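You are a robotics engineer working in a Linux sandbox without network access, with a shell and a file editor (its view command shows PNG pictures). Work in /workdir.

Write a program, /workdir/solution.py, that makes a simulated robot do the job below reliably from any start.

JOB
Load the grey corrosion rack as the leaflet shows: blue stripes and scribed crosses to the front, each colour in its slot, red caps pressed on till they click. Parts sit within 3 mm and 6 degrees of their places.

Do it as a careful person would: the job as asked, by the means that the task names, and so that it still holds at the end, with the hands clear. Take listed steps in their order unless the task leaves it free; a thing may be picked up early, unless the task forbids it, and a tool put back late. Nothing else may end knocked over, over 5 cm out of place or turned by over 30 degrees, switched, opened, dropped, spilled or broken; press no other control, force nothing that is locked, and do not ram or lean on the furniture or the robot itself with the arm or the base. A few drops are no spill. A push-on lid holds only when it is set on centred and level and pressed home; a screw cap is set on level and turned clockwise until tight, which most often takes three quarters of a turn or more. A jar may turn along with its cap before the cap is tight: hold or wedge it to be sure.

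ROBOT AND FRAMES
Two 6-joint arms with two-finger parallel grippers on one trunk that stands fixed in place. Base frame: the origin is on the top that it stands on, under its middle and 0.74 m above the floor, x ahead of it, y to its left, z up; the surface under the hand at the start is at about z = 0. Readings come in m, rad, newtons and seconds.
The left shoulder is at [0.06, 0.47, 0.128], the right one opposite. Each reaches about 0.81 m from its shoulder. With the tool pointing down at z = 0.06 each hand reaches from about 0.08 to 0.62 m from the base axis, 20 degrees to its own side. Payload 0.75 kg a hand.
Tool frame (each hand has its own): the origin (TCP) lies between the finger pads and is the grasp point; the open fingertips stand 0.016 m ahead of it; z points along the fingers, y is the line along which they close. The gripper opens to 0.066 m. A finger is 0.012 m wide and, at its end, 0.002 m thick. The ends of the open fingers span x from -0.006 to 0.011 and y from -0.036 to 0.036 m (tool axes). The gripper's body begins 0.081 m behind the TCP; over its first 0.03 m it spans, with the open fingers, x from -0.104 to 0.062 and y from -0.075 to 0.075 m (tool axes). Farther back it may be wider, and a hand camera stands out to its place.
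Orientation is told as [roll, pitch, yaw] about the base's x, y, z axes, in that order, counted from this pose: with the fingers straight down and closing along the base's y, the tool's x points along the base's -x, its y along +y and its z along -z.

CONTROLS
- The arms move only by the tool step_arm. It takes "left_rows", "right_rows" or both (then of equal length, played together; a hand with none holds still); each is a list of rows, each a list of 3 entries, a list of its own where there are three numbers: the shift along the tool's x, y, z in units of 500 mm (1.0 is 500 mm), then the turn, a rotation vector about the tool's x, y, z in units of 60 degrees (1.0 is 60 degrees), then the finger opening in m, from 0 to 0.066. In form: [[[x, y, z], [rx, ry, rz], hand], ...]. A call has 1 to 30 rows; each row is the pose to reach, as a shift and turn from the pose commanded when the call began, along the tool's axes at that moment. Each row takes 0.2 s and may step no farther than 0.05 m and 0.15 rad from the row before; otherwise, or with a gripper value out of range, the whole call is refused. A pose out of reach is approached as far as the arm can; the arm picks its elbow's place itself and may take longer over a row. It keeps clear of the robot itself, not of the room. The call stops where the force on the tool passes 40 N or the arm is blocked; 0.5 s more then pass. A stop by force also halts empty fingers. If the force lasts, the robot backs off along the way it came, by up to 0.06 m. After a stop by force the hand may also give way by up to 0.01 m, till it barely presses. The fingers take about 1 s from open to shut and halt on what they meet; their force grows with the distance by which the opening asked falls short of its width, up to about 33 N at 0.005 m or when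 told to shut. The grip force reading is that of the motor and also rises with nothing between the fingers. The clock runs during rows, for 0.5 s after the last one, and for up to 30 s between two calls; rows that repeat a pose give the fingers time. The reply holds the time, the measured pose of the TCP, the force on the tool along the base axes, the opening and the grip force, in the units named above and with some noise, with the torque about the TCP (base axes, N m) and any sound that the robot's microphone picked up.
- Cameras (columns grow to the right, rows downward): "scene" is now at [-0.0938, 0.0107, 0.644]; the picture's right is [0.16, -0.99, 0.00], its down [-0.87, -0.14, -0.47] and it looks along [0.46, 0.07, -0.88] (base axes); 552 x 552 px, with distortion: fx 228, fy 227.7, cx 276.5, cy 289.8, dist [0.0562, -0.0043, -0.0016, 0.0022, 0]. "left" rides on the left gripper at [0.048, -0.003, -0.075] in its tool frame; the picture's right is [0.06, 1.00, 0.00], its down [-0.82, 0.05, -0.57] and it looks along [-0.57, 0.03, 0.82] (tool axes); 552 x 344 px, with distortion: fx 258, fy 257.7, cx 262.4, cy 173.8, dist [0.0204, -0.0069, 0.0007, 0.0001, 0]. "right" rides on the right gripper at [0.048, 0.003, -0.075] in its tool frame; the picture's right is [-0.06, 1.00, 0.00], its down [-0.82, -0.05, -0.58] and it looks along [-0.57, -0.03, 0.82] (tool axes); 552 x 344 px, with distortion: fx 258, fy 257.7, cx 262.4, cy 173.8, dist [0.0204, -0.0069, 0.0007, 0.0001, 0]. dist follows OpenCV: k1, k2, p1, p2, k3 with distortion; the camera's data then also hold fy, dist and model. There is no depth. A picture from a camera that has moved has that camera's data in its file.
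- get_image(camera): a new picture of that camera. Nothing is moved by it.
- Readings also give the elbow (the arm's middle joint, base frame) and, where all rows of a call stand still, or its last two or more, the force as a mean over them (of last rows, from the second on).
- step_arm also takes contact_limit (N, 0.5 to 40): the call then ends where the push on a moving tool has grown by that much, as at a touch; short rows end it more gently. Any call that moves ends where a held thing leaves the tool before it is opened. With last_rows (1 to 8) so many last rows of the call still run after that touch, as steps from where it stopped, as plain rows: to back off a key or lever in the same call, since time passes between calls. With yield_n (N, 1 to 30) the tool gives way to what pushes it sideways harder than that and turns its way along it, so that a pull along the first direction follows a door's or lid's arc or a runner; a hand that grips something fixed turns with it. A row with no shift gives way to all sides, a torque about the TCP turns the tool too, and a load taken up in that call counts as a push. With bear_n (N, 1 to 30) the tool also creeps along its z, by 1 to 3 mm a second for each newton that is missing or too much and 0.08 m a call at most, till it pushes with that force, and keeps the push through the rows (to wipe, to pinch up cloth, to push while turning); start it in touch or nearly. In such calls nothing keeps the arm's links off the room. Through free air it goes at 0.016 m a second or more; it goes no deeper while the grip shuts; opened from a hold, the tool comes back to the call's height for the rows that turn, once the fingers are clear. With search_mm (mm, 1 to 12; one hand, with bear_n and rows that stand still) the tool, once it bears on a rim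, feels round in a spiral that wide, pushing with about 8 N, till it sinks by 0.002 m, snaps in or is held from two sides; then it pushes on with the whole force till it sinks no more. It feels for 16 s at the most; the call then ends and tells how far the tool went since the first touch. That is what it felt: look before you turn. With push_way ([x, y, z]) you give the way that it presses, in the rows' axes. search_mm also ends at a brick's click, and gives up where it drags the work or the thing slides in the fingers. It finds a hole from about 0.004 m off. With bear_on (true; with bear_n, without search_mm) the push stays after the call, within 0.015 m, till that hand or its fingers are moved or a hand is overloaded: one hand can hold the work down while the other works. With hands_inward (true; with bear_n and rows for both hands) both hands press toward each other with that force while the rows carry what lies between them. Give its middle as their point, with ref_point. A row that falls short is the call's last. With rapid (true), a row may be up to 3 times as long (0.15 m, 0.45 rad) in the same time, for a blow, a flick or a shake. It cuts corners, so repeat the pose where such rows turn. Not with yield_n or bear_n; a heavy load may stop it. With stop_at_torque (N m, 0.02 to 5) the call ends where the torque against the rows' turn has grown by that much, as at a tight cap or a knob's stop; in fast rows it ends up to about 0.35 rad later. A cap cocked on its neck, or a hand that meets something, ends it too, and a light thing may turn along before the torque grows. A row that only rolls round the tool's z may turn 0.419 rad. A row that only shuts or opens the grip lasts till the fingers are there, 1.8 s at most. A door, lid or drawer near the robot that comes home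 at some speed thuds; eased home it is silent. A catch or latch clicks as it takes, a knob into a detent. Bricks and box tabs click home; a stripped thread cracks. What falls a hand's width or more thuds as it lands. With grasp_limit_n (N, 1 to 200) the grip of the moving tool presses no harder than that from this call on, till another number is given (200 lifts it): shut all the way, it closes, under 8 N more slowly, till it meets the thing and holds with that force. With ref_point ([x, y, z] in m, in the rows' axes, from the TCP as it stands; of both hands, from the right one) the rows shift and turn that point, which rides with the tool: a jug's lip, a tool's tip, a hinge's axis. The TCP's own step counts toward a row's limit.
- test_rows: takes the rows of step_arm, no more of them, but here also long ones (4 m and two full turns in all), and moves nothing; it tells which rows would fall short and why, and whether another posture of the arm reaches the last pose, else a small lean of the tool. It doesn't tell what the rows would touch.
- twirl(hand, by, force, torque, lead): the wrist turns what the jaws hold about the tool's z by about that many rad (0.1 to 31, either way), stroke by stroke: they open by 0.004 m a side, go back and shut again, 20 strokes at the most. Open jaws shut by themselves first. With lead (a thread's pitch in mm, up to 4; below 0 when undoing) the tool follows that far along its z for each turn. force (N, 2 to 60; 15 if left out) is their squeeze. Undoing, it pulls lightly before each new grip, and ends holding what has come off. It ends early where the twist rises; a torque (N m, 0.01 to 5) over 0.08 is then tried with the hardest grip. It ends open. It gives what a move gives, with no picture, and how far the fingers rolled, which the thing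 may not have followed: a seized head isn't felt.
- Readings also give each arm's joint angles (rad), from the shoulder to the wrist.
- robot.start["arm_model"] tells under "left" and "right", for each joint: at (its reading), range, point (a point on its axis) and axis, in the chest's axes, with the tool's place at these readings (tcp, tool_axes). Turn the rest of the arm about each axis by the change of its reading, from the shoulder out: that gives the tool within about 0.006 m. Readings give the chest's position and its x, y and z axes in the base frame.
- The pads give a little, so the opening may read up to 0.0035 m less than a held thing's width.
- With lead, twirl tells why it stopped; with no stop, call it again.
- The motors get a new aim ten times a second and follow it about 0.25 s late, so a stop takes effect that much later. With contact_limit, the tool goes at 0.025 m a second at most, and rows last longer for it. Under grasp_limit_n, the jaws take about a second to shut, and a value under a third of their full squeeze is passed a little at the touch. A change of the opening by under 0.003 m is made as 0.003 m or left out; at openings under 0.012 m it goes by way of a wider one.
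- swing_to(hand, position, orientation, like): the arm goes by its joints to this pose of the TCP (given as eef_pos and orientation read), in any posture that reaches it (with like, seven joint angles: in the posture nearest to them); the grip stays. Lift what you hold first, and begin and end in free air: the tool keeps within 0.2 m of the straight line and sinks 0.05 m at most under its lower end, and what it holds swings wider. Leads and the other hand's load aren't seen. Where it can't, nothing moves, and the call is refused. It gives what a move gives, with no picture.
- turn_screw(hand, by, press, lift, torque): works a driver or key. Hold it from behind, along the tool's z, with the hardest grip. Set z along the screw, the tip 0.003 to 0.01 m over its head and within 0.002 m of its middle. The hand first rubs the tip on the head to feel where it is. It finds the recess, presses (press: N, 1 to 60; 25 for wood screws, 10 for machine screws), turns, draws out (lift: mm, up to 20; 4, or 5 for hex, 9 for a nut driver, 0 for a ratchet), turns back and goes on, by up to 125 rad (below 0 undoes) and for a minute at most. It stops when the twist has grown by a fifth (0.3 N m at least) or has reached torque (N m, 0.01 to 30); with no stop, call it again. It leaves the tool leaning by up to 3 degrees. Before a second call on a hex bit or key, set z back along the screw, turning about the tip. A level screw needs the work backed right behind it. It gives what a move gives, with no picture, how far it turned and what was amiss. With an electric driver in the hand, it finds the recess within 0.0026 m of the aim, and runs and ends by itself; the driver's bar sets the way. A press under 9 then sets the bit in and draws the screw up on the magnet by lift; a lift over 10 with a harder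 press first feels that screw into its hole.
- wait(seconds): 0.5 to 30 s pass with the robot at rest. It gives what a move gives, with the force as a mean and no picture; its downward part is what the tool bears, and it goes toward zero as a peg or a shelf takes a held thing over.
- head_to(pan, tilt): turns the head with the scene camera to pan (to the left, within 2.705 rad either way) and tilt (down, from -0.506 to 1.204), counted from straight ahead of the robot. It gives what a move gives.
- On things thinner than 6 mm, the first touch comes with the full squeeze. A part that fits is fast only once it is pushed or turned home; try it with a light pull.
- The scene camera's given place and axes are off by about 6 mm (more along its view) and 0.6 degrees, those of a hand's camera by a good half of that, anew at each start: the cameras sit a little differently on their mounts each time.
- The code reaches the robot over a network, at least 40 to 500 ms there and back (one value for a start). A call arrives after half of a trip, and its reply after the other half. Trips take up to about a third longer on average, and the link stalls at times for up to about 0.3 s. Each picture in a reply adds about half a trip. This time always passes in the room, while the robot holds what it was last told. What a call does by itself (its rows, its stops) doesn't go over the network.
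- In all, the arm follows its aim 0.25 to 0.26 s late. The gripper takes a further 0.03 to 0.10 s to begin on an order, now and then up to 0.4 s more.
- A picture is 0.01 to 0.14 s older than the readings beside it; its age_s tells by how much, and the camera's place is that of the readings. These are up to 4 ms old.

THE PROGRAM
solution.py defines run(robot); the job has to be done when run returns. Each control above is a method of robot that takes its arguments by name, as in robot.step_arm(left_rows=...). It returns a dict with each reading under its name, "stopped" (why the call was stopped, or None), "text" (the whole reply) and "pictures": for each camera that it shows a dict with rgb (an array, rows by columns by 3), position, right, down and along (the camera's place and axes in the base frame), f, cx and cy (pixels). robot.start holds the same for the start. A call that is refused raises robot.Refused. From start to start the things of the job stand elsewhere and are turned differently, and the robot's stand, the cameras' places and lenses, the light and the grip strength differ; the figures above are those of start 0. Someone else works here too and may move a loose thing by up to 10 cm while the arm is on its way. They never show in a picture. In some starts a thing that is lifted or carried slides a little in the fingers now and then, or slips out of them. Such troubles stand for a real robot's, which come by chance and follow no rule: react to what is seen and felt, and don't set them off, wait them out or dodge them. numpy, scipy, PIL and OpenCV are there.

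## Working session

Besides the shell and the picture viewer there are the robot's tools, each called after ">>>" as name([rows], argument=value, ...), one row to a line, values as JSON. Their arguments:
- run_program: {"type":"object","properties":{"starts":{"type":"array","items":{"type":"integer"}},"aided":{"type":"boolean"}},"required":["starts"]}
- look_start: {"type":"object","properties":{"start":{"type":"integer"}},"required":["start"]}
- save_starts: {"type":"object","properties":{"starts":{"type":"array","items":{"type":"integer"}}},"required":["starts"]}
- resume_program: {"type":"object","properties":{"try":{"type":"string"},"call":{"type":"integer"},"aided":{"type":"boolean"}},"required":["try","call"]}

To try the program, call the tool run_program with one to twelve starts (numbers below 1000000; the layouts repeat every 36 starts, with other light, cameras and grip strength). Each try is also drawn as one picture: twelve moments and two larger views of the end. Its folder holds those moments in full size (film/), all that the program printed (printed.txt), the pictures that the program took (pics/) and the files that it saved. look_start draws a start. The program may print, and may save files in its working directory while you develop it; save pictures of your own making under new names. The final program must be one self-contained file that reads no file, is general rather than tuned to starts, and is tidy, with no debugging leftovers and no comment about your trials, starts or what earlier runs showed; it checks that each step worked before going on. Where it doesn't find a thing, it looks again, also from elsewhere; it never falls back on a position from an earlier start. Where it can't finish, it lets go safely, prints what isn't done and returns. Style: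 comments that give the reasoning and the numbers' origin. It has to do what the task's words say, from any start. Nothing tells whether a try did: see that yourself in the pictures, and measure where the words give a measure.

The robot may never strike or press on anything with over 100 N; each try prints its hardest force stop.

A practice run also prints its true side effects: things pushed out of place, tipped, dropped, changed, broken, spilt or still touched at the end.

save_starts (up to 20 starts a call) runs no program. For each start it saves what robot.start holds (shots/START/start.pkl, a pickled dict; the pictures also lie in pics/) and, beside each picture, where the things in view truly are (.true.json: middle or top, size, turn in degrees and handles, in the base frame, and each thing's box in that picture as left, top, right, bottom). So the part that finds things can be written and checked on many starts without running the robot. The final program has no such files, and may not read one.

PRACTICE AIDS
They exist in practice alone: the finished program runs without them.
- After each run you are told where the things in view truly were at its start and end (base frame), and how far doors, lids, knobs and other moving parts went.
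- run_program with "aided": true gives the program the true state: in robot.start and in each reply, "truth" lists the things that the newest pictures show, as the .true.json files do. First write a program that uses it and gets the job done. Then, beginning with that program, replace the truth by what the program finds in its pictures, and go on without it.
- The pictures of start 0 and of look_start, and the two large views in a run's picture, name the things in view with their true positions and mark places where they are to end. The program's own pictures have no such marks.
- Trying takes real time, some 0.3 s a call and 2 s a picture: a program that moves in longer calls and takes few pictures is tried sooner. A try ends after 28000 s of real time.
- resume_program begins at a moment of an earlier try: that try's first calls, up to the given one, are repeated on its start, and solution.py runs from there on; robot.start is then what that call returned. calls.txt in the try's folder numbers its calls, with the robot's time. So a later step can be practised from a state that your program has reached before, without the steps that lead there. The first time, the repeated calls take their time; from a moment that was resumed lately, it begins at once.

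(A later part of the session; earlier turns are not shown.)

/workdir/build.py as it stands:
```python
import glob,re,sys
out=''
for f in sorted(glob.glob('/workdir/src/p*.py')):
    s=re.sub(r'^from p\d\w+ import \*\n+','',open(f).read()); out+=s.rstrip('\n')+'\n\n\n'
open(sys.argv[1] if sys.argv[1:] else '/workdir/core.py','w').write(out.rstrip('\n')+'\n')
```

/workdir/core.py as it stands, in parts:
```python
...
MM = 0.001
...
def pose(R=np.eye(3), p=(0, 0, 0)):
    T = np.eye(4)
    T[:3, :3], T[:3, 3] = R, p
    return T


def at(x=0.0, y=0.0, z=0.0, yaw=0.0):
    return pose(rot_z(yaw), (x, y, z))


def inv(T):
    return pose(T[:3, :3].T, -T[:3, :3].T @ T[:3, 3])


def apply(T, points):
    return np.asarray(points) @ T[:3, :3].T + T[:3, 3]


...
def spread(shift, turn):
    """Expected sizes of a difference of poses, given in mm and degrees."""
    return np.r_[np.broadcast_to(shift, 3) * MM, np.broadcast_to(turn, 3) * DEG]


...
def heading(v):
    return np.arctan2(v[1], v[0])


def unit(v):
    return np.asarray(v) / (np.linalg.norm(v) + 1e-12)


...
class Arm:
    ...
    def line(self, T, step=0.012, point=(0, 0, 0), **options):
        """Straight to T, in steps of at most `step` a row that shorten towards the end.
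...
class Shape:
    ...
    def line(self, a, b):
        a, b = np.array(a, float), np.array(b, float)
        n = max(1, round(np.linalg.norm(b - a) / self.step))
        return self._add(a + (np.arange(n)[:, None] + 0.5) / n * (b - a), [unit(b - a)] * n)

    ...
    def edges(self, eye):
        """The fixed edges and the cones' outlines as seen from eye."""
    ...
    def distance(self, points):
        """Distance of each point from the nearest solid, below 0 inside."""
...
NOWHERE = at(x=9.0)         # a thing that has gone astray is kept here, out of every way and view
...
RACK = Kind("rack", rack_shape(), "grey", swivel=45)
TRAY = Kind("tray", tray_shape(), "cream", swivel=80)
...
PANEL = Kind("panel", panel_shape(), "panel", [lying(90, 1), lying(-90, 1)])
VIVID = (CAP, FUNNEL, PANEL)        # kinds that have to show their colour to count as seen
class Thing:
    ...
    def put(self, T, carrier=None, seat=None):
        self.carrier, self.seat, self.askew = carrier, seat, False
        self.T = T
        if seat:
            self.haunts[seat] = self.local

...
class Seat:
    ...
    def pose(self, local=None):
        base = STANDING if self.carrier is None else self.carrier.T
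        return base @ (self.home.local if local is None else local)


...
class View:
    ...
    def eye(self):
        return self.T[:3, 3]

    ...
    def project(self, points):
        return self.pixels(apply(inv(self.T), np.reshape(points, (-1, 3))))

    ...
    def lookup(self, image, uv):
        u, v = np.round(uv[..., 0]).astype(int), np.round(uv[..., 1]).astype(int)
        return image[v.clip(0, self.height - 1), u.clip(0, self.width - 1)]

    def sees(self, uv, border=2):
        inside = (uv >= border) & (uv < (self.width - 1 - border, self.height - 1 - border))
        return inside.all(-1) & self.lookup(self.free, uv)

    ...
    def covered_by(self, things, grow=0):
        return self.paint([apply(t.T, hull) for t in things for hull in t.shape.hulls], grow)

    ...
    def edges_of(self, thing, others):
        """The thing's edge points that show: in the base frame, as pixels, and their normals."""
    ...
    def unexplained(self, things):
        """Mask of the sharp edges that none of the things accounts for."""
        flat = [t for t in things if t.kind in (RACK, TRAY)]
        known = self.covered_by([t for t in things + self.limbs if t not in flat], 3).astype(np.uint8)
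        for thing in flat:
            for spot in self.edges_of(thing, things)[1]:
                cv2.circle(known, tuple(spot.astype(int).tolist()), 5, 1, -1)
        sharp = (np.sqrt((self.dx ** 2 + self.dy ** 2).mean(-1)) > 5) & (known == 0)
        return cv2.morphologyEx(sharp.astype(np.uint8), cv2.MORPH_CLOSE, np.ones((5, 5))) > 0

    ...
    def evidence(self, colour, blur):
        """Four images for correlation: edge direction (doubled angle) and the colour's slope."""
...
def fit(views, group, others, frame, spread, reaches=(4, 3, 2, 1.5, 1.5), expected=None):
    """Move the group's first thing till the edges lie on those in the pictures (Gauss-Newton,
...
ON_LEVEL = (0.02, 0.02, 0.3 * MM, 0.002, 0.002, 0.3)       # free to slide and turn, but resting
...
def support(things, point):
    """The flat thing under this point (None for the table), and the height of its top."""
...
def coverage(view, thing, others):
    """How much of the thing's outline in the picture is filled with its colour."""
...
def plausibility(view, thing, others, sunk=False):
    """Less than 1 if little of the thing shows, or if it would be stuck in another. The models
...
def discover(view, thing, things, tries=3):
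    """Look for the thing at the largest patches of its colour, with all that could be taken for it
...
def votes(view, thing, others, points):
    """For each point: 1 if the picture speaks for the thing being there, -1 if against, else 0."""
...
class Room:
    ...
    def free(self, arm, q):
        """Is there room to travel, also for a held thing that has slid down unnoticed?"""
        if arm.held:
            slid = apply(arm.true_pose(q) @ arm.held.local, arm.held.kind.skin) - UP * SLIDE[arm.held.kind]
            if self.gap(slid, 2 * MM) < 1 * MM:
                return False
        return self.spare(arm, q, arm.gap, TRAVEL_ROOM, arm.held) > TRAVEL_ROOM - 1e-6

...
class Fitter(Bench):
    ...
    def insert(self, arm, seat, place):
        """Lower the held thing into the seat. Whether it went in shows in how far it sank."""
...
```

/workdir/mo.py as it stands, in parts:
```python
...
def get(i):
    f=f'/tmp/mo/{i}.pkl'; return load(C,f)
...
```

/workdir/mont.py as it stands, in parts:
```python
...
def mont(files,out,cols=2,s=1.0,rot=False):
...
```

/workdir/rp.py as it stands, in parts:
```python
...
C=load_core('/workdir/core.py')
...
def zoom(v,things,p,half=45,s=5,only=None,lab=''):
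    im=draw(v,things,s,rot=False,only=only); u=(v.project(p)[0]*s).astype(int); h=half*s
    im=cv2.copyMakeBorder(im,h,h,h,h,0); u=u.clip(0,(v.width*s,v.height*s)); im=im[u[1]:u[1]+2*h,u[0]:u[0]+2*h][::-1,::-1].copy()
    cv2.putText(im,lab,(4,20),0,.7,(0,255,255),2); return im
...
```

View /workdir/v/a.png

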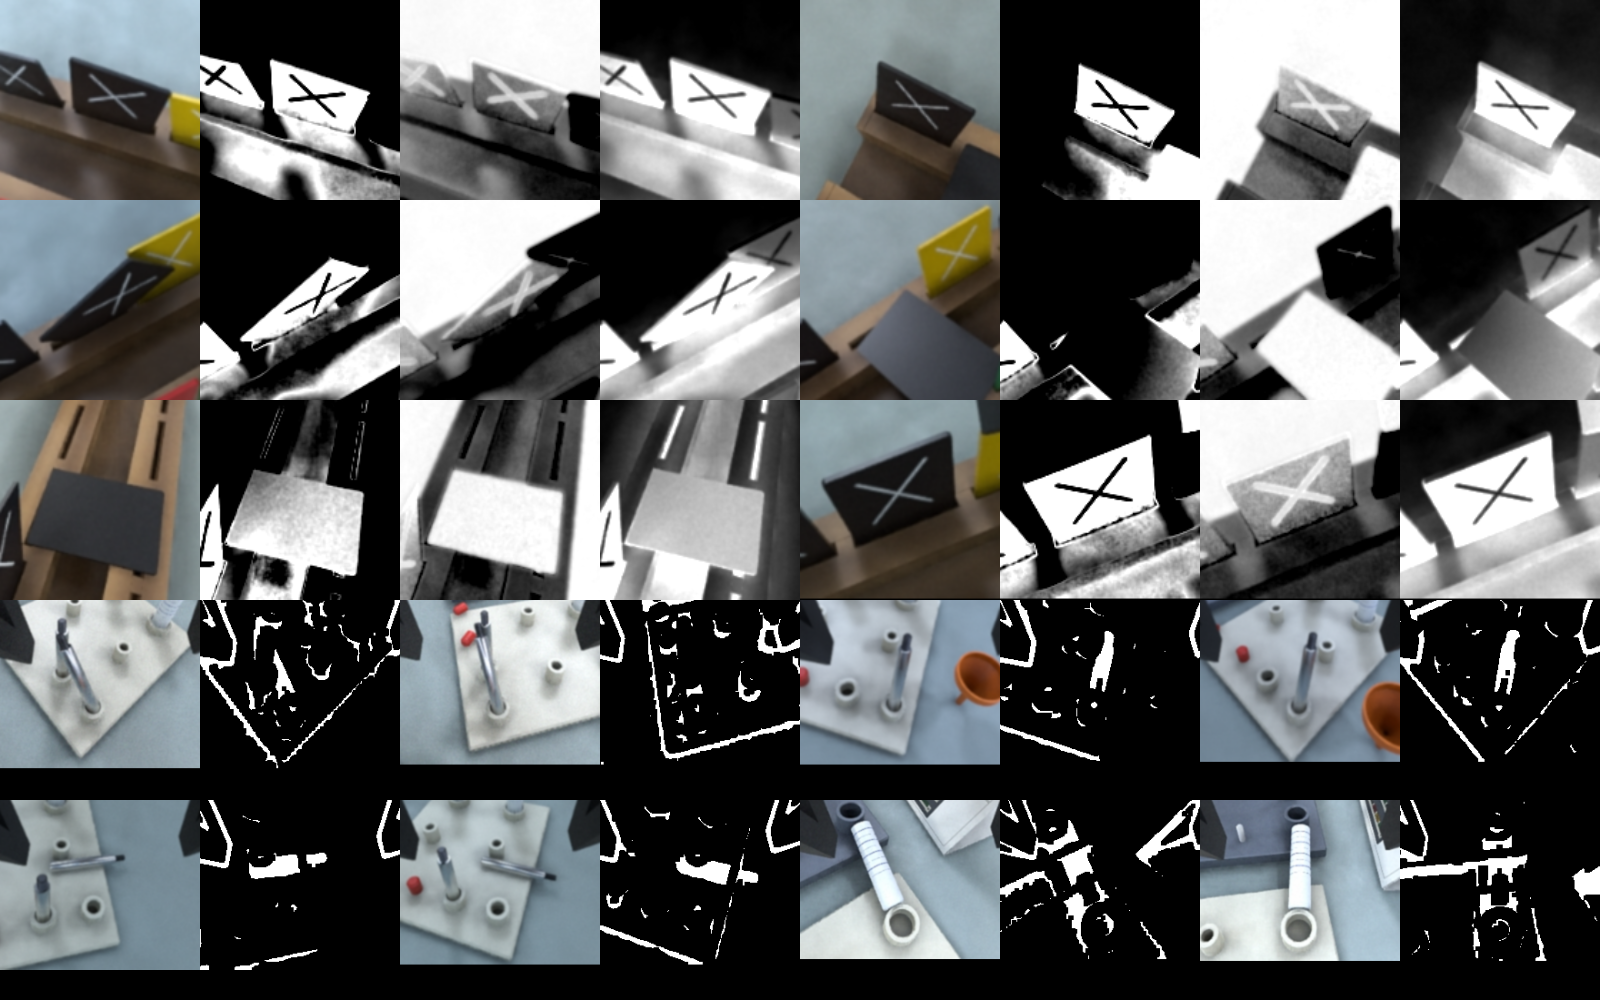

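```bash
cd /workdir && sed -n 8,112p src/p3*.py; grep -n "^def " src/p1*.py | tr '\n' ' '; sed -n '/^def unit/,/^def /p' src/p1*.py
```

```text
class Shape:
    """Boxes and upright cones, with points sampled along the edges that show in a picture."""

    def __init__(self, step=3):
        self.step = step
        self.points, self.tangents = np.zeros((0, 3)), np.zeros((0, 3))
        self.boxes, self.cones = [], []

    def _add(self, points, tangents):
        self.points = np.vstack([self.points, points * MM])
        self.tangents = np.vstack([self.tangents, tangents])
        return self

    def line(self, a, b):
        a, b = np.array(a, float), np.array(b, float)
        n = max(1, round(np.linalg.norm(b - a) / self.step))
        return self._add(a + (np.arange(n)[:, None] + 0.5) / n * (b - a), [unit(b - a)] * n)

    def rectangle(self, x0, x1, y0, y1, z):
        corners = [(x0, y0, z), (x1, y0, z), (x1, y1, z), (x0, y1, z)]
        for k in range(4):
            self.line(corners[k - 1], corners[k])
        return self

    def ring(self, x, y, z, r):
        a = np.linspace(0, 2 * np.pi, int(np.clip(2.5 * r, 10, 48)), endpoint=False)
        c, s = np.cos(a), np.sin(a)
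        return self._add(np.c_[x + r * c, y + r * s, z + 0 * a], np.c_[-s, c, 0 * a])

    def box(self, x0, x1, y0, y1, z0, z1, edges=True):
        self.boxes.append(np.array([[x0, y0, z0], [x1, y1, z1]]) * MM)
        if edges:
            self.rectangle(x0, x1, y0, y1, z0).rectangle(x0, x1, y0, y1, z1)
            for x in (x0, x1):
                for y in (y0, y1):
                    self.line((x, y, z0), (x, y, z1))
        return self

    def cone(self, x, y, z0, r0, z1, r1=None):
        self.cones.append(np.array([x, y, z0, r0, z1, r0 if r1 is None else r1]) * MM)
        return self

    def socket(self, x, y, z0, z1, outer, inner):
        self.cone(x, y, z0, outer, z1).ring(x, y, z0, outer)
        return self.ring(x, y, z1, outer).ring(x, y, z1, inner)

    def finish(self):
        """Work out the corner points of each solid, and a ball round them all."""
        a = np.linspace(0, 2 * np.pi, 16, endpoint=False)
        self.hulls = [np.array(np.meshgrid(*box.T)).reshape(3, -1).T for box in self.boxes]
        for x, y, z0, r0, z1, r1 in self.cones:
            self.hulls.append(np.vstack([np.c_[x + r * np.cos(a), y + r * np.sin(a), z + 0 * a]
                                         for r, z in ((r0, z0), (r1, z1))]))
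        self.corners = np.vstack(self.hulls)
        self.middle = (self.corners.min(0) + self.corners.max(0)) / 2
        self.radius = np.linalg.norm(self.corners - self.middle, axis=1).max()
        return self

    def surface(self, step):
        """Points spread over the faces, at most `step` apart."""
        spread = lambda a, b: np.linspace(a, b, int(np.ceil(abs(b - a) / step)) + 1)
        found = []
        for low, high in self.boxes:
            grid = np.array(list(product(*map(spread, low, high))))
            found.append(grid[((grid == low) | (grid == high)).any(1)])
        for x, y, z0, r0, z1, r1 in self.cones:
            for z in spread(z0, z1):
                r = np.interp(z, (z0, z1), (r0, r1))
                a = spread(0, 2 * np.pi * r)[1:] / r
                found.append(np.c_[x + r * np.cos(a), y + r * np.sin(a), z + 0 * a])
        return np.vstack(found)

    def edges(self, eye):
        """The fixed edges and the cones' outlines as seen from eye."""
        points, tangents = [self.points], [self.tangents]
        for x, y, z0, r0, z1, r1 in self.cones:
            way = eye[:2] - (x, y)
            cosine = (r0 + (r1 - r0) * (eye[2] - z0) / (z1 - z0)) / (np.hypot(*way) + 1e-9)
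            n = round((z1 - z0) / (min(self.step, 3) * MM))
            if abs(cosine) < 1 and n > 0:
                for a in np.arctan2(way[1], way[0]) + np.arccos(cosine) * np.array([1, -1]):
                    low = np.array([x + r0 * np.cos(a), y + r0 * np.sin(a), z0])
                    high = np.array([x + r1 * np.cos(a), y + r1 * np.sin(a), z1])
                    points.append(low + (np.arange(n)[:, None] + 0.5) / n * (high - low))
                    tangents.append([unit(high - low)] * n)
        return np.vstack(points), np.vstack(tangents)

    def hides(self, points, eye, skin=0.3 * MM):
        """Which points lie behind a solid. The skin lets a solid's own edges show."""
        ray = eye - points
        ray[np.abs(ray) < 1e-9] = 1e-9
        hidden = np.zeros(len(points), bool)
        for low, high in self.boxes:
            a, b = (low + skin - points) / ray, (high - skin - points) / ray
            hidden |= np.minimum(a, b).max(1).clip(0) < np.maximum(a, b).min(1).clip(None, 1)
        for x, y, z0, r0, z1, r1 in self.cones:
            a, b = (z0 + skin - points[:, 2]) / ray[:, 2], (z1 - skin - points[:, 2]) / ray[:, 2]
            t0, t1 = np.minimum(a, b).clip(0), np.maximum(a, b).clip(None, 1)
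            slope, off = (r1 - r0) / (z1 - z0), points[:, :2] - (x, y)
            r, dr = r0 - skin + slope * (points[:, 2] - z0), slope * ray[:, 2]
            A, B = (ray[:, :2] ** 2).sum(1) - dr * dr, (off * ray[:, :2]).sum(1) - r * dr
            t = np.array([t0, t1, np.clip(-B / (A + 1e-15), t0, t1)])
            hidden |= (t0 < t1) & (((A * t + 2 * B) * t).min(0) + (off ** 2).sum(1) < r * r)
        return hidden
23:def rot_x(a): 28:def rot_y(a): 33:def rot_z(a): 38:def rot_of(vector): 42:def vector_of(R): 46:def pose(R=np.eye(3), p=(0, 0, 0)): 52:def at(x=0.0, y=0.0, z=0.0, yaw=0.0): 56:def inv(T): 60:def apply(T, points): 64:def shifted(T, step): 69:def nudged(T, x): 74:def difference(A, B): 80:def spread(shift, turn): 85:def exceeds(x, shift, turn): 90:def yaw_of(T): 94:def heading(v): 98:def unit(v): 102:def angle(u, v): 120:def shoulder(hand): 124:def chain(hand, q): 138:def forward(hand, q): 142:def jacobian(hand, q): 147:def postures(hand, T): 164:def tool_pose(p, yaw=0.0, tilt=0.0, spin=0.0): 169:def gravity_torque(hand, q, load=0.0): def unit(v):
    return np.asarray(v) / (np.linalg.norm(v) + 1e-12)


def angle(u, v):
```

```bash
cd /workdir && cp -r src v/src_025 && python pa.py <<'E'
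@@ 4
    def unexplained(self, things):
...
        sharp = (np.sqrt
====
    def without_edges(self, things):
        """This picture with a band of 2 pixels each side of the things' edges blanked out."""
        view, known = copy(self), np.zeros(self.free.shape, np.uint8)
        for thing in things + self.limbs:
            known |= cv2.morphologyEx(self.covered_by([thing]).astype(np.uint8), cv2.MORPH_GRADIENT, np.ones((5, 5)))
            for uv, (nx, ny) in zip(*self.edges_of(thing, things)[1:]):
                cv2.line(known, *[tuple(np.round(uv + (s * ny, -s * nx)).astype(int).tolist()) for s in (3, -3)], 1, 3)
        view.free, view.layers = self.free & (known == 0), {}
        return view

    def unexplained(self, things):
        """Mask of the sharp edges that none of the things accounts for."""
        flat = [t for t in things if t.kind in (RACK, TRAY)]
        known = self.covered_by([t for t in things + self.limbs if t not in flat], 3)
        known |= cv2.dilate((~self.without_edges(flat).free).astype(np.uint8), np.ones((5, 5))) > 0

@@ 5
def locate(views, thing, things, spot, reach):
...
def borne_out(
====
def outlined(view, kind, turns, middles, blur):
    """For many poses at once: how much of the outline lies on edges of the same direction."""
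    points, tangents = kind.shape.edges(np.array([9.0, 0, 0]))
    every = slice(None, None, len(points) // 40 + 1)
    if kind.turned:
        side = np.cross(turns[:, :, 2], view.eye - middles)
        side /= np.linalg.norm(side, axis=1, keepdims=True)
        turns = np.stack([np.cross(side, turns[:, :, 2]), side, turns[:, :, 2]], 2)
    uv, ahead = (view.project((p[every] - kind.shape.middle) @ turns.transpose(0, 2, 1) + middles[:, None])
                 .reshape(len(turns), -1, 2) for p in (points, points + MM * tangents))
    (dx, dy), (c, s) = (ahead - uv).T, view.lookup(view.evidence(None, blur)[..., :2], uv).T * view.sees(uv).T
    found = (c * (dy * dy - dx * dx) - 2 * s * dx * dy) / (np.hypot(dx, dy) + 1e-6)
    return found.mean(0) * np.linalg.norm(view.eye - middles, axis=1) / (MM * view.focal[0])


def locate(views, thing, things, spot, reach):
    """Poses in which a part may have come to lie, in any way, within reach of the spot. The
    pictures vote for the cells of a grid by colour. Random poses then climb to where their outline
    lies on edges and the area that they show gathers the most votes."""
    others, shape, random = [t for t in things if t is not thing], thing.shape, np.random.default_rng(0)
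    cell = (reach + shape.radius) / 32
    corner, size = np.r_[spot[:2] - 32 * cell, 0], (65, 65, int((max(spot[2], 0.05) + shape.radius) / cell) + 5)
    points = corner + cell * np.indices(size).reshape(3, -1).T
    inside = np.any([t.shape.distance(apply(inv(t.T), points)) < -3 * MM for t in others
                     if np.linalg.norm(t.middle - spot) < t.shape.radius + 0.2] + [points[:, 2] < 0], 0)
    grids = [np.where(inside, -0.5, votes(view, thing, others, points) if thing.kind in VIVID else 0.0) for view in views]
    grids = [gaussian_filter(grid.reshape(size), 0.5) for grid in grids]
    views = [view.without_edges(others) for view in views]
    skin = random.permutation(thing.kind.skin)[:60]
    normals = np.array([shape.distance(skin + d) - shape.distance(skin - d) for d in np.eye(3) * 3 * MM]).T
    normals = np.array([(1, 0, 0) if thing.kind is PANEL else unit(normal) for normal in normals])
    skin = 0.95 * (skin - shape.middle)

    def score(turns, middles, blur):
        cells, total = (skin @ turns.transpose(0, 2, 1) + middles[:, None] - corner) / cell, 0
        for view, grid in zip(views, grids):
            way = ((view.eye - middles)[:, None] @ turns)[:, 0]
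            area = np.abs(way @ normals.T) / np.linalg.norm(way, axis=1)[:, None]
            total = total + VOTE_WEIGHT * (map_coordinates(grid, cells.T, order=1, cval=-1).T * area).mean(1)
            total += outlined(view, thing.kind, turns, middles, blur)
        return total

    chance = (sum(grids).ravel().clip(0) ** 4 + 1e-3) * ~inside * np.exp(-(((points - spot) / reach) ** 2).sum(1) / 2)
    middles = points[random.choice(len(points), 12000, p=chance / chance.sum())]
    turns = Rotation.random(len(middles), random_state=0).as_matrix()
    for blur, longest in ((6, 0.5), (4, 0.3), (2, 0.1)):
        scores = score(turns, middles, blur)
        for _ in range(30):
            kept = np.argsort(-scores)[:np.clip(len(scores) * 24 // 25, 200, 3000)]
            turns, middles, scores = turns[kept], middles[kept], scores[kept]
            steps = random.normal(0, longest, (2, len(middles), 3)) * 0.15 ** random.random((2, len(middles), 1))
            tried = Rotation.from_rotvec(steps[0]).as_matrix() @ turns, middles + steps[1] * shape.radius / 2
            new = score(*tried, blur)
            better = new > scores
            turns[better], middles[better], scores[better] = tried[0][better], tried[1][better], new[better]
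    found = []
    for _ in range(5):
        k = scores.argmax()
        # The outline is much the same with the part turned end over end, or back to front.
        flips = FLIPS[:2 if thing.kind.turned else 4]
        found += [pose(turns[k] * flip, middles[k]) @ at(*-shape.middle) for flip in flips]
        scores[(np.linalg.norm(middles - middles[k], axis=1) < 0.1 * shape.radius)
               & (np.abs(turns[:, :, 2] @ turns[k][:, 2]) > 0.99)] = -np.inf
    return found


@@ 5
def on_table(points):
====
FLIPS = ((1, 1, 1), (1, -1, -1), (-1, -1, 1), (-1, 1, -1))    # half turns about a thing's own axes
VOTE_WEIGHT = 0.5


def on_table(points):
@@ 7
        if thing.kind in VIVID:
            guesses += [(0.0, T) for T in locate(views, thing, self.things, spot, 0.05)]
====
        guesses += [(0.0, T) for T in locate(views, thing, self.things, spot, 0.05)]
E
sed -n '/def unexplained/,/def match/p' src/p4*.py; python mo.py 4 7 24 42 43 44 45 51 52 56 59 60 62 63 66 69 -v | sed -E 's/ +/ /g; s/\[ /[/; s/\. /  /g; s/ +/ /g' | cut -c1-120
```

```text
    def unexplained(self, things):
        """Mask of the sharp edges that none of the things accounts for."""
        flat = [t for t in things if t.kind in (RACK, TRAY)]
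        known = self.covered_by([t for t in things + self.limbs if t not in flat], 3)
        known |= cv2.dilate((~self.without_edges(flat).free).astype(np.uint8), np.ones((5, 5))) > 0

        sharp = (np.sqrt((self.dx ** 2 + self.dy ** 2).mean(-1)) > 5) & (known == 0)
        return cv2.morphologyEx(sharp.astype(np.uint8), cv2.MORPH_CLOSE, np.ones((5, 5))) > 0

    def match(self, uv, normals, reach):
 4 5/14 tube 0.57->0.92 [430 -233 32.] [0.13, 0.97, 0.18] x moved 86 10s
 7 5/14 bar 0.41->0.90 [242 -180 32.] [-0.96, 0.07, -0.28] x moved 42 13s
24 5/16 black panel 0.38->0.70 [297 355 62.] [-0.04, -0.21, 0.98] x[-1.0, 0.2, -0.0] seat askew moved 12 11s
42 5/18 black panel 0.37->0.36 [367 390 51.] [0.0, 0.0, 1.0] x[1.0, -0.2, -0.0] seat moved 0 11s
43 5/18 black panel 0.25->0.89 [369 379 58.] [-0.02, -0.24, 0.97] x[1.0, -0.1, -0.0] moved 69 11s
44 5/19 rod 0.49->0.60 [290 -443 6.] [-1.0, 0.09, -0.04] x moved 25 9s
45 5/19 rod 0.69->0.69 [236 -342 7.] [-0.09, -0.99, -0.05] x moved 25 10s
51 5/19 black panel 0.47->0.84 [263 337 50.] [-0.0, 0.0, 1.0] x[0.9, 0.4, 0.0] seat moved 0 11s
52 5/20 rod 0.82->0.80 [404 -486 7.] [0.99, 0.15, 0.0] x moved 0 8s
56 5/20 bar 0.46->0.77 [281 -89 55.] [0.89, -0.0, 0.45] x moved 24 11s
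59 5/20 black panel 0.26->0.56 [276 210 55.] [-0.08, 0.83, -0.55] x[-1.0, -0.2, -0.2] moved 19 10s
60 5/21 rod 0.62->0.63 [392 -547 14.] [0.34, -0.94, -0.01] x moved 43 8s
62 5/21 tube 0.71->0.92 [439 -296 29.] [-0.09, 0.98, 0.19] x moved 9 7s
63 5/21 tube 0.37->0.90 [439 -296 29.] [-0.08, 0.98, 0.16] x moved 15 8s
66 5/21 bar 0.43->0.90 [444 232 15.] [0.86, -0.28, 0.43] x moved 18 11s
69 5/21 black panel 0.49->0.87 [249 252 32.] [-0.78, -0.63, 0.0] x[-0.0, 0.0, 1.0] moved 45 11s
```

View /workdir/v/a.png

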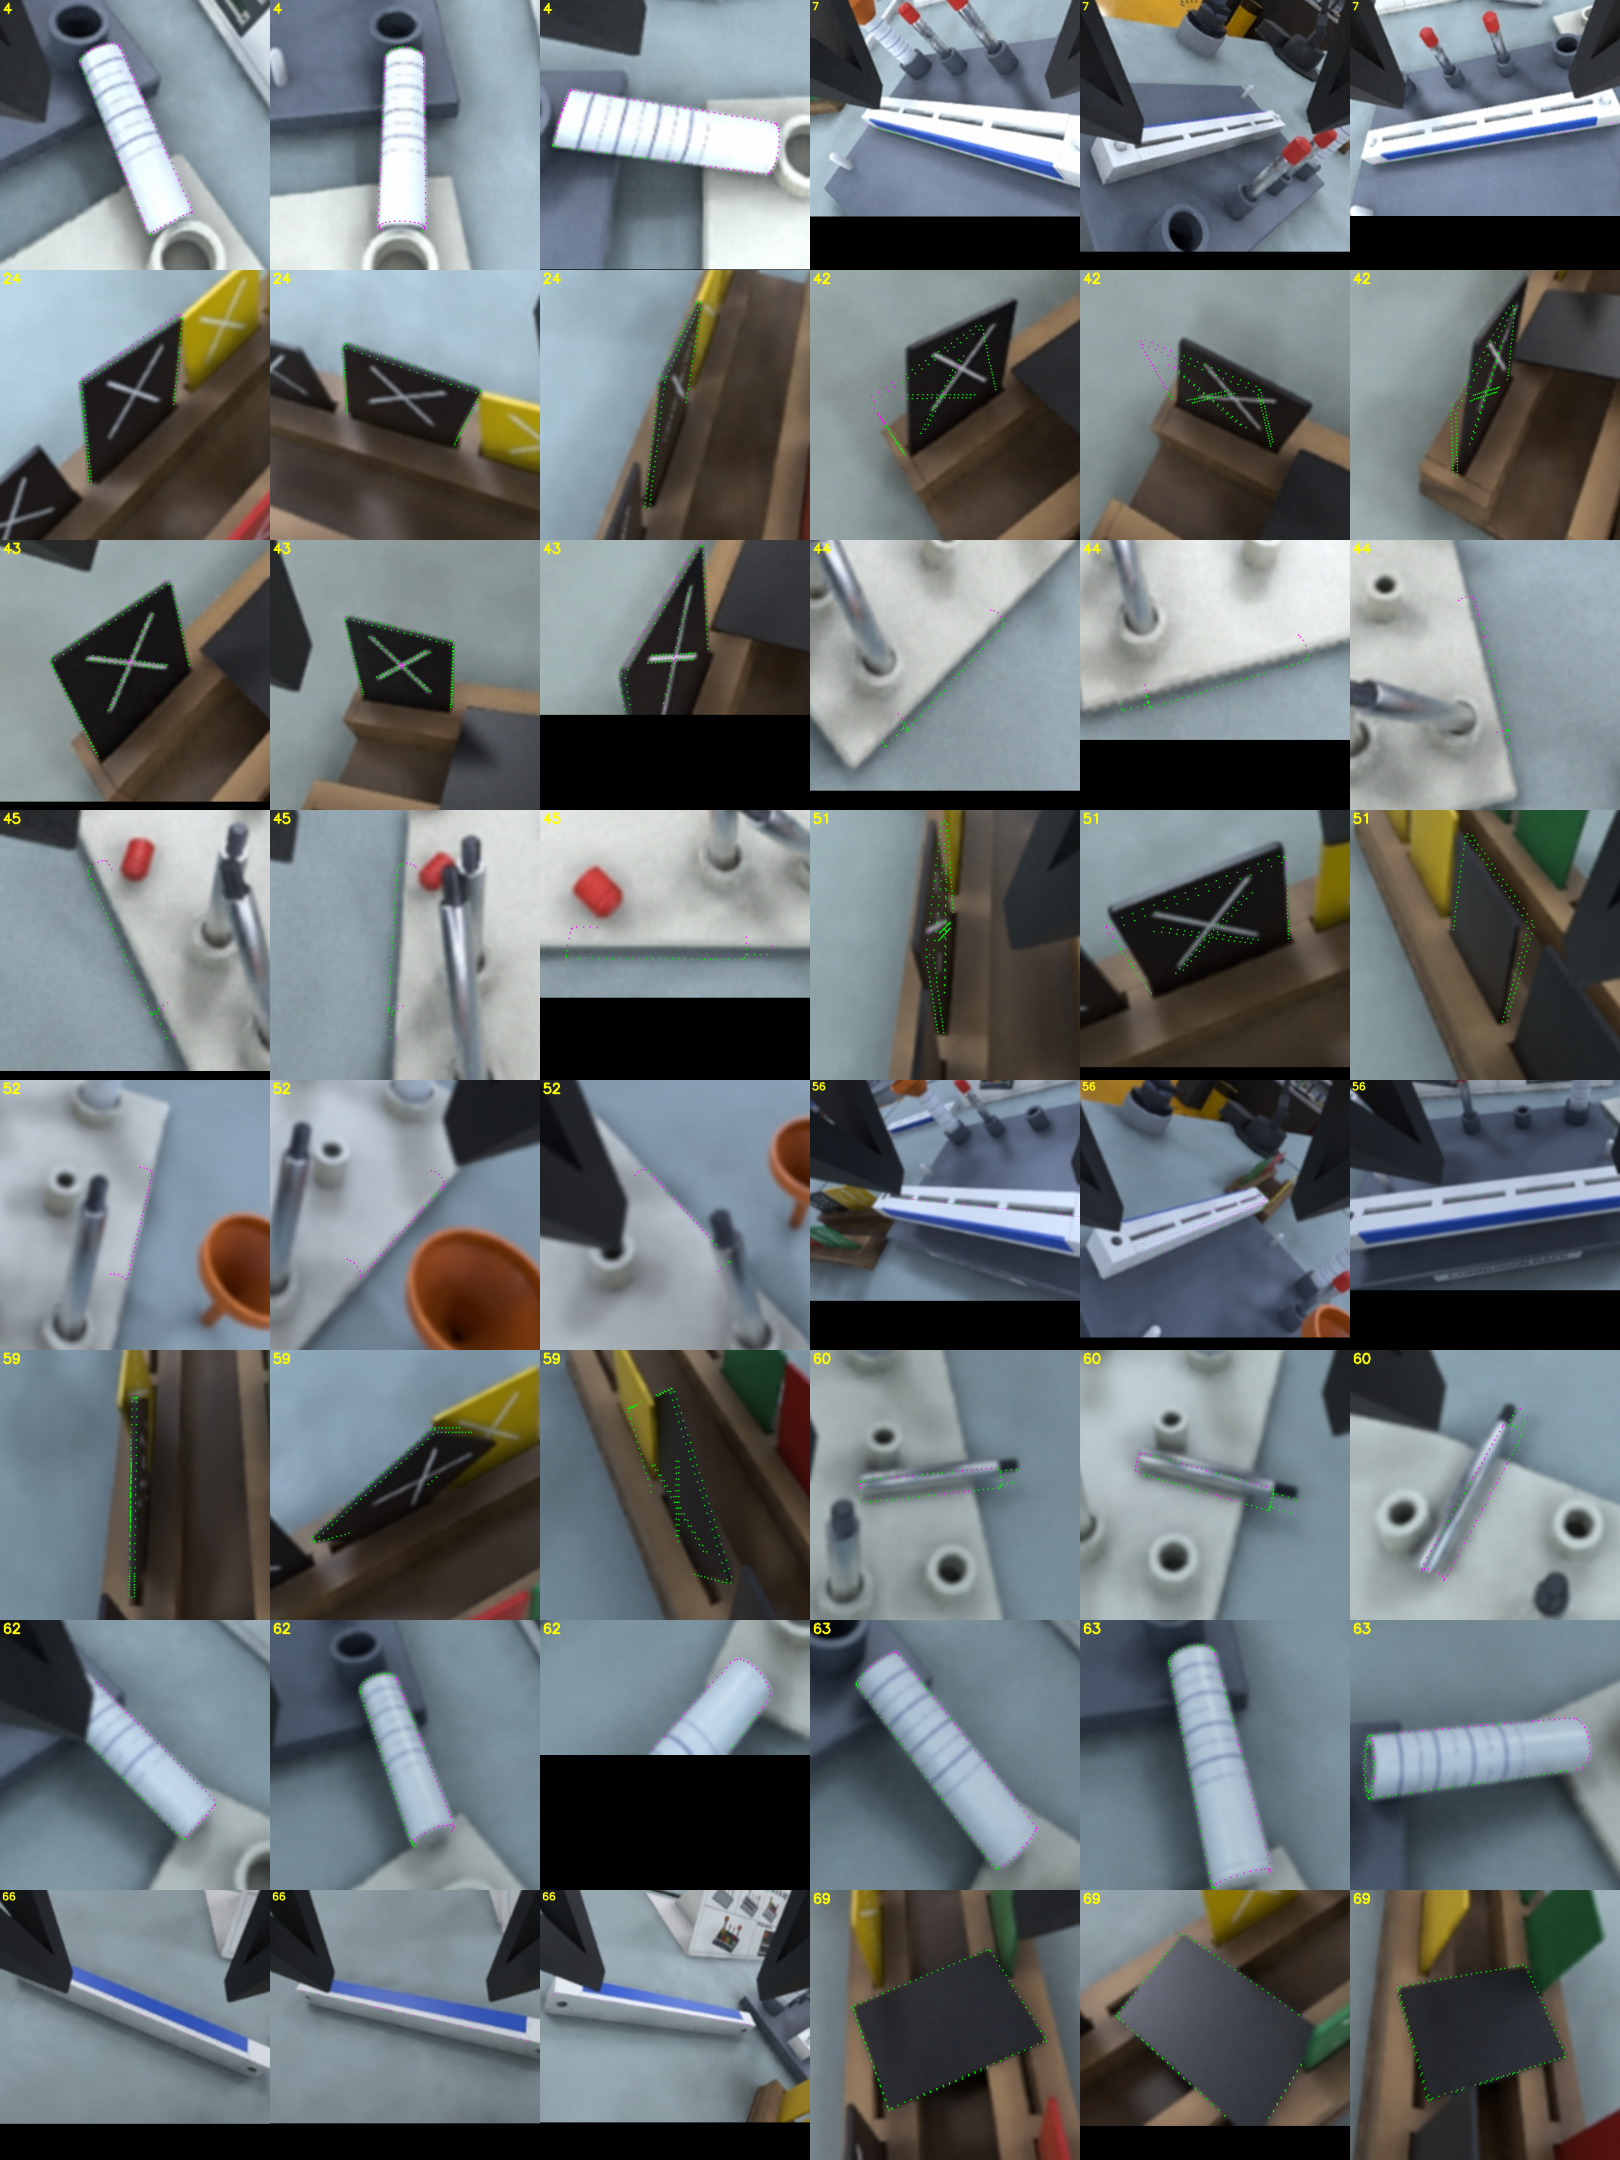

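```bash
cd /workdir && python pa.py <<'E'
@@ 4
> 0

        sharp = (np.sqrt((self.dx ** 2 + self.dy ** 2).mean(-1)) > 5) & (known == 0)
====
> 0
        sharp = (np.sqrt((self.dx ** 2 + self.dy ** 2).mean(-1)) > 5) & ~known
@@ 5
    views = [view.without_edges(others) for view in views]
    skin =
====
    skin =
@@ 5
def borne_out(views, thing, things):
...
def sample(
====
def borne_out(views, thing, things, freedom):
    """Fit a part's pose and tell how well the pictures bear it out: by how many more of its edge
    points are found than missed, which a mostly hidden pose cannot win, and by their share."""
    others = [t for t in things if t is not thing]
    share = fit(views, [thing], things, at(*thing.middle), freedom, (6, 4, 3, 2, 1.5, 1.5))[0]
    if thing.kind in VIVID:
        share *= min(1, np.median([coverage(view, thing, others) for view in views]) / 0.5)
    share *= np.sort([plausibility(view, thing, others, True) for view in views])[-2:].mean()
    share *= apply(thing.T, thing.shape.corners)[:, 2].min() > -4 * MM
    return (share - 0.45) * (sum(len(view.edges_of(thing, things)[0]) for view in views) + 5), share


@@ 7
        guesses = [(0.1, T) for T in haunts.values()]
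...
        thing.put(T, support(
====
        resting = [T for view in views for _, T, _ in discover(view, thing, self.things)]
        views = [view.without_edges(self.things) for view in views]
        anyhow = [*haunts.values(), *resting, *locate(views, thing, self.things, spot, 0.05)]
        results = [(-np.inf, 0.0, NOWHERE)]
        # Other things being equal, a part rests on a top, and is the right way up.
        for guesses, freedom, favour in ((resting, ON_LEVEL, 1.15), (anyhow, spread(4, 8), 1.0)):
            for thing.T in guesses:
                if np.linalg.norm((thing.middle - spot)[:2]) < 0.15:
                    gain, share = borne_out(views, thing, self.things, freedom)
                    results.append((gain + abs(gain) * (favour - 1 + 0.05 * thing.T[2, 2]), share, thing.T))
        _, share, T = max(results, key=lambda result: result[0])
        if thing.kind.turned:
            # The grasps for a round part count on its y axis being level.
            T = T @ at(yaw=heading(T[2, :3]) + np.pi)
E
python mo.py 4 7 24 42 43 44 45 51 52 56 59 60 66 40 13 58 34 6 | sed -E 's/ +/ /g; s/\[ /[/; s/\. /  /g; s/ +/ /g' | cut -c1-120
```

```text
 4 5/14 tube 0.57->0.89 [429 -244 30.] [0.12, 0.97, 0.2] x moved 84 8s
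 6 5/14 bar 0.57->0.72 [148 46 15.] [0.9, -0.08, -0.43] x moved 36 9s
 7 5/14 bar 0.41->0.71 [221 -202 18.] [0.93, -0.06, 0.37] x moved 61 13s
13 5/15 red panel 0.91->0.46 [227 411 54.] [0.16, -0.9, 0.4] x[1.0, 0.2, 0.0] moved 16 5s
24 5/16 black panel 0.38->0.45 [301 333 77.] [-0.27, -0.96, 0.0] x[-0.9, 0.2, -0.4] moved 38 10s
34 5/18 rod 0.58->0.62 [169 -287 9.] [-0.93, 0.37, 0.03] x moved 3 7s
40 5/18 red panel 0.89->0.55 [311 401 50.] [-0.17, -0.95, -0.26] x[0.9, -0.2, 0.2] moved 8 6s
42 5/18 black panel 0.37->0.36 [372 358 69.] [0.22, 0.97, 0.07] x[-0.9, 0.2, -0.3] moved 37 10s
43 5/18 black panel 0.25->0.47 [374 360 75.] [0.16, 0.96, 0.22] x[-0.9, 0.2, -0.4] moved 77 11s
44 5/19 rod 0.49->0.67 [273 -441 6.] [-0.99, 0.1, -0.03] x moved 41 9s
45 5/19 rod 0.69->0.48 [267 -367 58.] [-0.0, -0.0, 1.0] x seat moved 56 8s
51 5/19 black panel 0.47->0.36 [265 337 54.] [-0.03, 0.02, 1.0] x[0.9, 0.4, 0.0] seat askew moved 4 10s
52 5/20 rod 0.82->0.51 [280 -478 7.] [-0.18, 0.98, 0.12] x moved 125 8s
56 5/20 bar 0.46->0.74 [297 -69 59.] [0.85, -0.01, 0.53] x moved 44 10s
58 5/20 red panel 0.66->0.45 [209 268 61.] [0.08, 0.28, -0.96] x[1.0, 0.2, 0.1] moved 7 4s
59 5/20 black panel 0.26->0.10 [294 80 24.] [-1.0, 0.01, -0.0] x[0.0, 0.0, -1.0] moved 154 8s
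60 5/21 rod 0.62->0.56 [390 -542 14.] [0.34, -0.94, 0.03] x moved 46 6s
66 5/21 bar 0.43->0.83 [460 211 29.] [-0.74, 0.24, -0.63] x moved 41 10s
```

```bash
cd /workdir && python pa.py <<'E'
@@ 7
view.without_edges(self.things) for view in views]
====
view.without_edges([t for t in self.things if t is not thing]) for view in views]
E
cat > mo.sh <<'E'
#!/bin/bash
python mo.py "$@" | sed -E 's/ +/ /g; s/\[ /[/; s/\. /  /g; s/ +/ /g; s/ x / /; s/ panel//' | cut -c1-120
E
chmod +x mo.sh; ./mo.sh 4 7 24 42 43 44 45 51 52 56 59 60 66 40 13 58 34 6
```

```text
 4 5/14 tube 0.57->0.89 [429 -244 30.] [0.12, 0.97, 0.2] moved 84 9s
 6 5/14 bar 0.57->0.67 [182 44 10.] [0.09, -0.01, 1.0] moved 8 10s
 7 5/14 bar 0.41->0.88 [242 -178 32.] [-0.96, 0.07, -0.28] moved 40 10s
13 5/15 red 0.91->0.46 [227 411 54.] [0.16, -0.9, 0.4] x[1.0, 0.2, 0.0] moved 16 4s
24 5/16 black 0.38->0.45 [301 333 77.] [-0.27, -0.96, 0.0] x[-0.9, 0.2, -0.4] moved 38 9s
34 5/18 rod 0.58->0.62 [169 -287 9.] [-0.93, 0.37, 0.03] moved 3 7s
40 5/18 red 0.89->0.82 [305 405 50.] [0.14, 0.92, 0.37] x[1.0, -0.1, -0.0] moved 0 6s
42 5/18 black 0.37->0.36 [372 358 69.] [0.22, 0.97, 0.07] x[-0.9, 0.2, -0.3] moved 37 8s
43 5/18 black 0.25->0.47 [374 360 75.] [0.16, 0.96, 0.22] x[-0.9, 0.2, -0.4] moved 77 9s
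44 5/19 rod 0.49->0.67 [276 -441 6.] [-0.99, 0.1, -0.02] moved 39 8s
45 5/19 rod 0.69->0.78 [236 -342 7.] [-0.09, -0.99, -0.05] moved 25 10s
51 5/19 black 0.47->0.36 [265 337 54.] [-0.03, 0.02, 1.0] x[0.9, 0.4, 0.0] seat askew moved 4 12s
52 5/20 rod 0.82->0.58 [279 -475 7.] [0.18, -0.98, -0.12] moved 125 10s
56 5/20 bar 0.46->0.76 [281 -89 55.] [0.89, -0.01, 0.45] moved 24 11s
58 5/20 red 0.66->0.32 [202 278 53.] [-0.0, -0.0, 1.0] x[1.0, 0.1, 0.0] seat moved 12 5s
59 5/20 black 0.26->0.10 [294 80 24.] [-1.0, 0.01, -0.0] x[0.0, 0.0, -1.0] moved 154 8s
60 5/21 rod 0.62->0.63 [392 -547 13.] [0.35, -0.94, -0.02] moved 43 7s
66 5/21 bar 0.43->0.85 [468 236 19.] [0.78, -0.26, 0.57] moved 21 11s
```

```bash
cd /workdir && cat > /tmp/t3.py <<'E'
import sys; sys.path.insert(0,'/workdir'); A=sys.argv[1:]; sys.argv=['x','none']
from mo import *
def P(mid,z,x,t):
    z=C.unit(z); y=C.unit(np.cross(z,x)); return C.pose(np.c_[np.cross(y,z),y,z],np.array(mid)*1e-3)@C.at(*-t.shape.middle)
TR={13:((220.9,397.6,60.9),(-.05,.36,.93),(1,.2,-.1)),24:((297,355,62),(-.04,-.21,.98),(1,-.2,0)),43:((369,379,58),(-.02,-.24,.97),(1,-.1,0)),58:((202.8,270.4,61.7),(.06,-.31,.95),(1,.1,0)),
 44:((264,-390,60),(0,.5,.86),(1,0,0)),52:((331,-473,64),(.35,.15,.9),(1,0,0)),60:((399,-545,16),(.3,-.95,0),(0,0,-1)),56:((285.5,-105.3,37.6),(0,0,1),(1,0,0))}
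ims=[]
for i in map(int,A):
    j,V,t,spot=get(i); O=[o for o in j.things if o is not t]; M=[v.without_edges(O) for v in V]
    def ev(T,W):
        t.T=T; g,s=C.borne_out(W,t,j.things,C.spread(4,8)); return f'g{g:.0f} s{s:.2f} n{sum(len(v.edges_of(t,j.things)[0]) for v in W)}'
    def ol(T): return [round(sum(C.outlined(v,t.kind,T[None,:3,:3],C.apply(T,t.shape.middle)[None],b)[0] for v in M),2) for b in (6,4,2)]
    T=P(*TR[i],t); a=ev(T,V); T=t.T; print(i,'true',a,'masked',ev(T,M),*ol(T),(C.apply(T,t.shape.middle)*1e3).round())
    t.T=T
    for v in M[:3]:
        v=C.copy(v); v.rgb=v.rgb*np.where(v.free[...,None],1,np.array([1,.5,.5],np.float32)); ims.append(cv2.resize(zoom(v,j.things,t.middle,70,3,only=[t],lab=f'{i}'),(270,270),interpolation=cv2.INTER_AREA))
    t.put(C.NOWHERE); F=C.locate(M,t,j.things,spot,.05)
    for T in F[::2 if t.kind.turned else 4][:3]: print('    ',(C.apply(T,t.shape.middle)*1e3).round(),T[:3,2].round(1),*ol(T),ev(T,V),'|',ev(T,M))
mont(ims,'v/a.png',6,1)
E
python /tmp/t3.py 13 24 58 44 52 60
```

```text
13 true g226 s0.91 n485 masked g50 s0.67 n228 0.37 0.45 0.52 [221. 398.  61.]
     [225. 412.  54.] [ 0.1 -0.9  0.4] 0.77 0.81 0.8 g13 s0.50 n270 | g-13 s0.39 n199
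     [252. 423.  20.] [-0.   1.   0.1] 0.94 0.95 0.87 g-153 s0.00 n336 | g-125 s0.00 n272
     [226. 413.  54.] [ 0.1 -1.   0.2] 0.77 0.8 0.76 g22 s0.52 n307 | g-23 s0.34 n206
24 true g151 s0.75 n500 masked g63 s0.68 n274 0.6 0.69 0.77 [297. 355.  62.]
     [306. 355.  83.] [-0.3 -1.   0.1] 1.21 1.24 1.14 g-207 s0.00 n456 | g-152 s0.01 n338
     [302. 357.  88.] [-0.3 -0.9  0.1] 1.16 1.2 1.11 g-80 s0.29 n495 | g-68 s0.25 n341
     [309. 355.  76.] [-0.3 -0.9  0.2] 1.23 1.24 1.11 g-68 s0.31 n486 | g-46 s0.33 n391
58 true g82 s0.63 n451 masked g34 s0.60 n222 0.4 0.43 0.43 [203. 270.  62.]
     [170. 253.   8.] [ 0.1 -0.7  0.7] 1.55 1.39 1.07 g-249 s0.00 n548 | g-228 s0.00 n502
     [171. 240.  24.] [ 0.2 -1.   0.2] 1.54 1.36 1.05 g-235 s0.00 n517 | g-234 s0.00 n515
     [168. 253.  22.] [ 0.1 -1.  -0.2] 1.51 1.35 1.04 g-246 s0.00 n542 | g-208 s0.00 n457
44 true g60 s0.73 n214 masked g27 s0.73 n93 0.26 0.29 0.35 [ 262. -390.   62.]
     [ 265. -441.    7.] [ 1.  -0.1 -0. ] 0.72 0.77 0.77 g9 s0.51 n133 | g16 s0.57 n126
     [ 275. -442.    7.] [ 1.  -0.1 -0. ] 0.68 0.71 0.72 g11 s0.54 n124 | g17 s0.61 n106
     [ 255. -440.    7.] [-1.   0.1 -0. ] 0.59 0.66 0.7 g24 s0.59 n168 | g20 s0.58 n152
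52 true g36 s0.60 n234 masked g44 s0.72 n156 0.4 0.45 0.52 [ 328. -474.   68.]
     [ 278. -475.   12.] [ 0.2 -1.  -0.1] 0.9 0.85 0.74 g8 s0.50 n152 | g12 s0.55 n123
     [ 277. -477.   17.] [ 0.2 -1.  -0.2] 0.88 0.83 0.72 g-81 s0.00 n174 | g-19 s0.33 n156
     [ 342. -469.   81.] [0.8 0.3 0.5] 0.66 0.71 0.71 g-29 s0.34 n255 | g-23 s0.34 n207
60 true g13 s0.50 n237 masked g27 s0.57 n211 1.04 0.97 0.94 [ 399. -544.   14.]
     [ 389. -546.   14.] [ 0.3 -0.9  0. ] 1.31 1.29 1.21 g35 s0.60 n230 | g27 s0.57 n211
     [ 390. -546.   13.] [ 0.4 -0.9 -0.1] 1.27 1.26 1.16 g46 s0.63 n248 | g42 s0.63 n233
     [ 386. -544.   18.] [ 0.3 -1.   0.1] 1.24 1.22 1.11 g32 s0.57 n248 | g23 s0.55 n222
```

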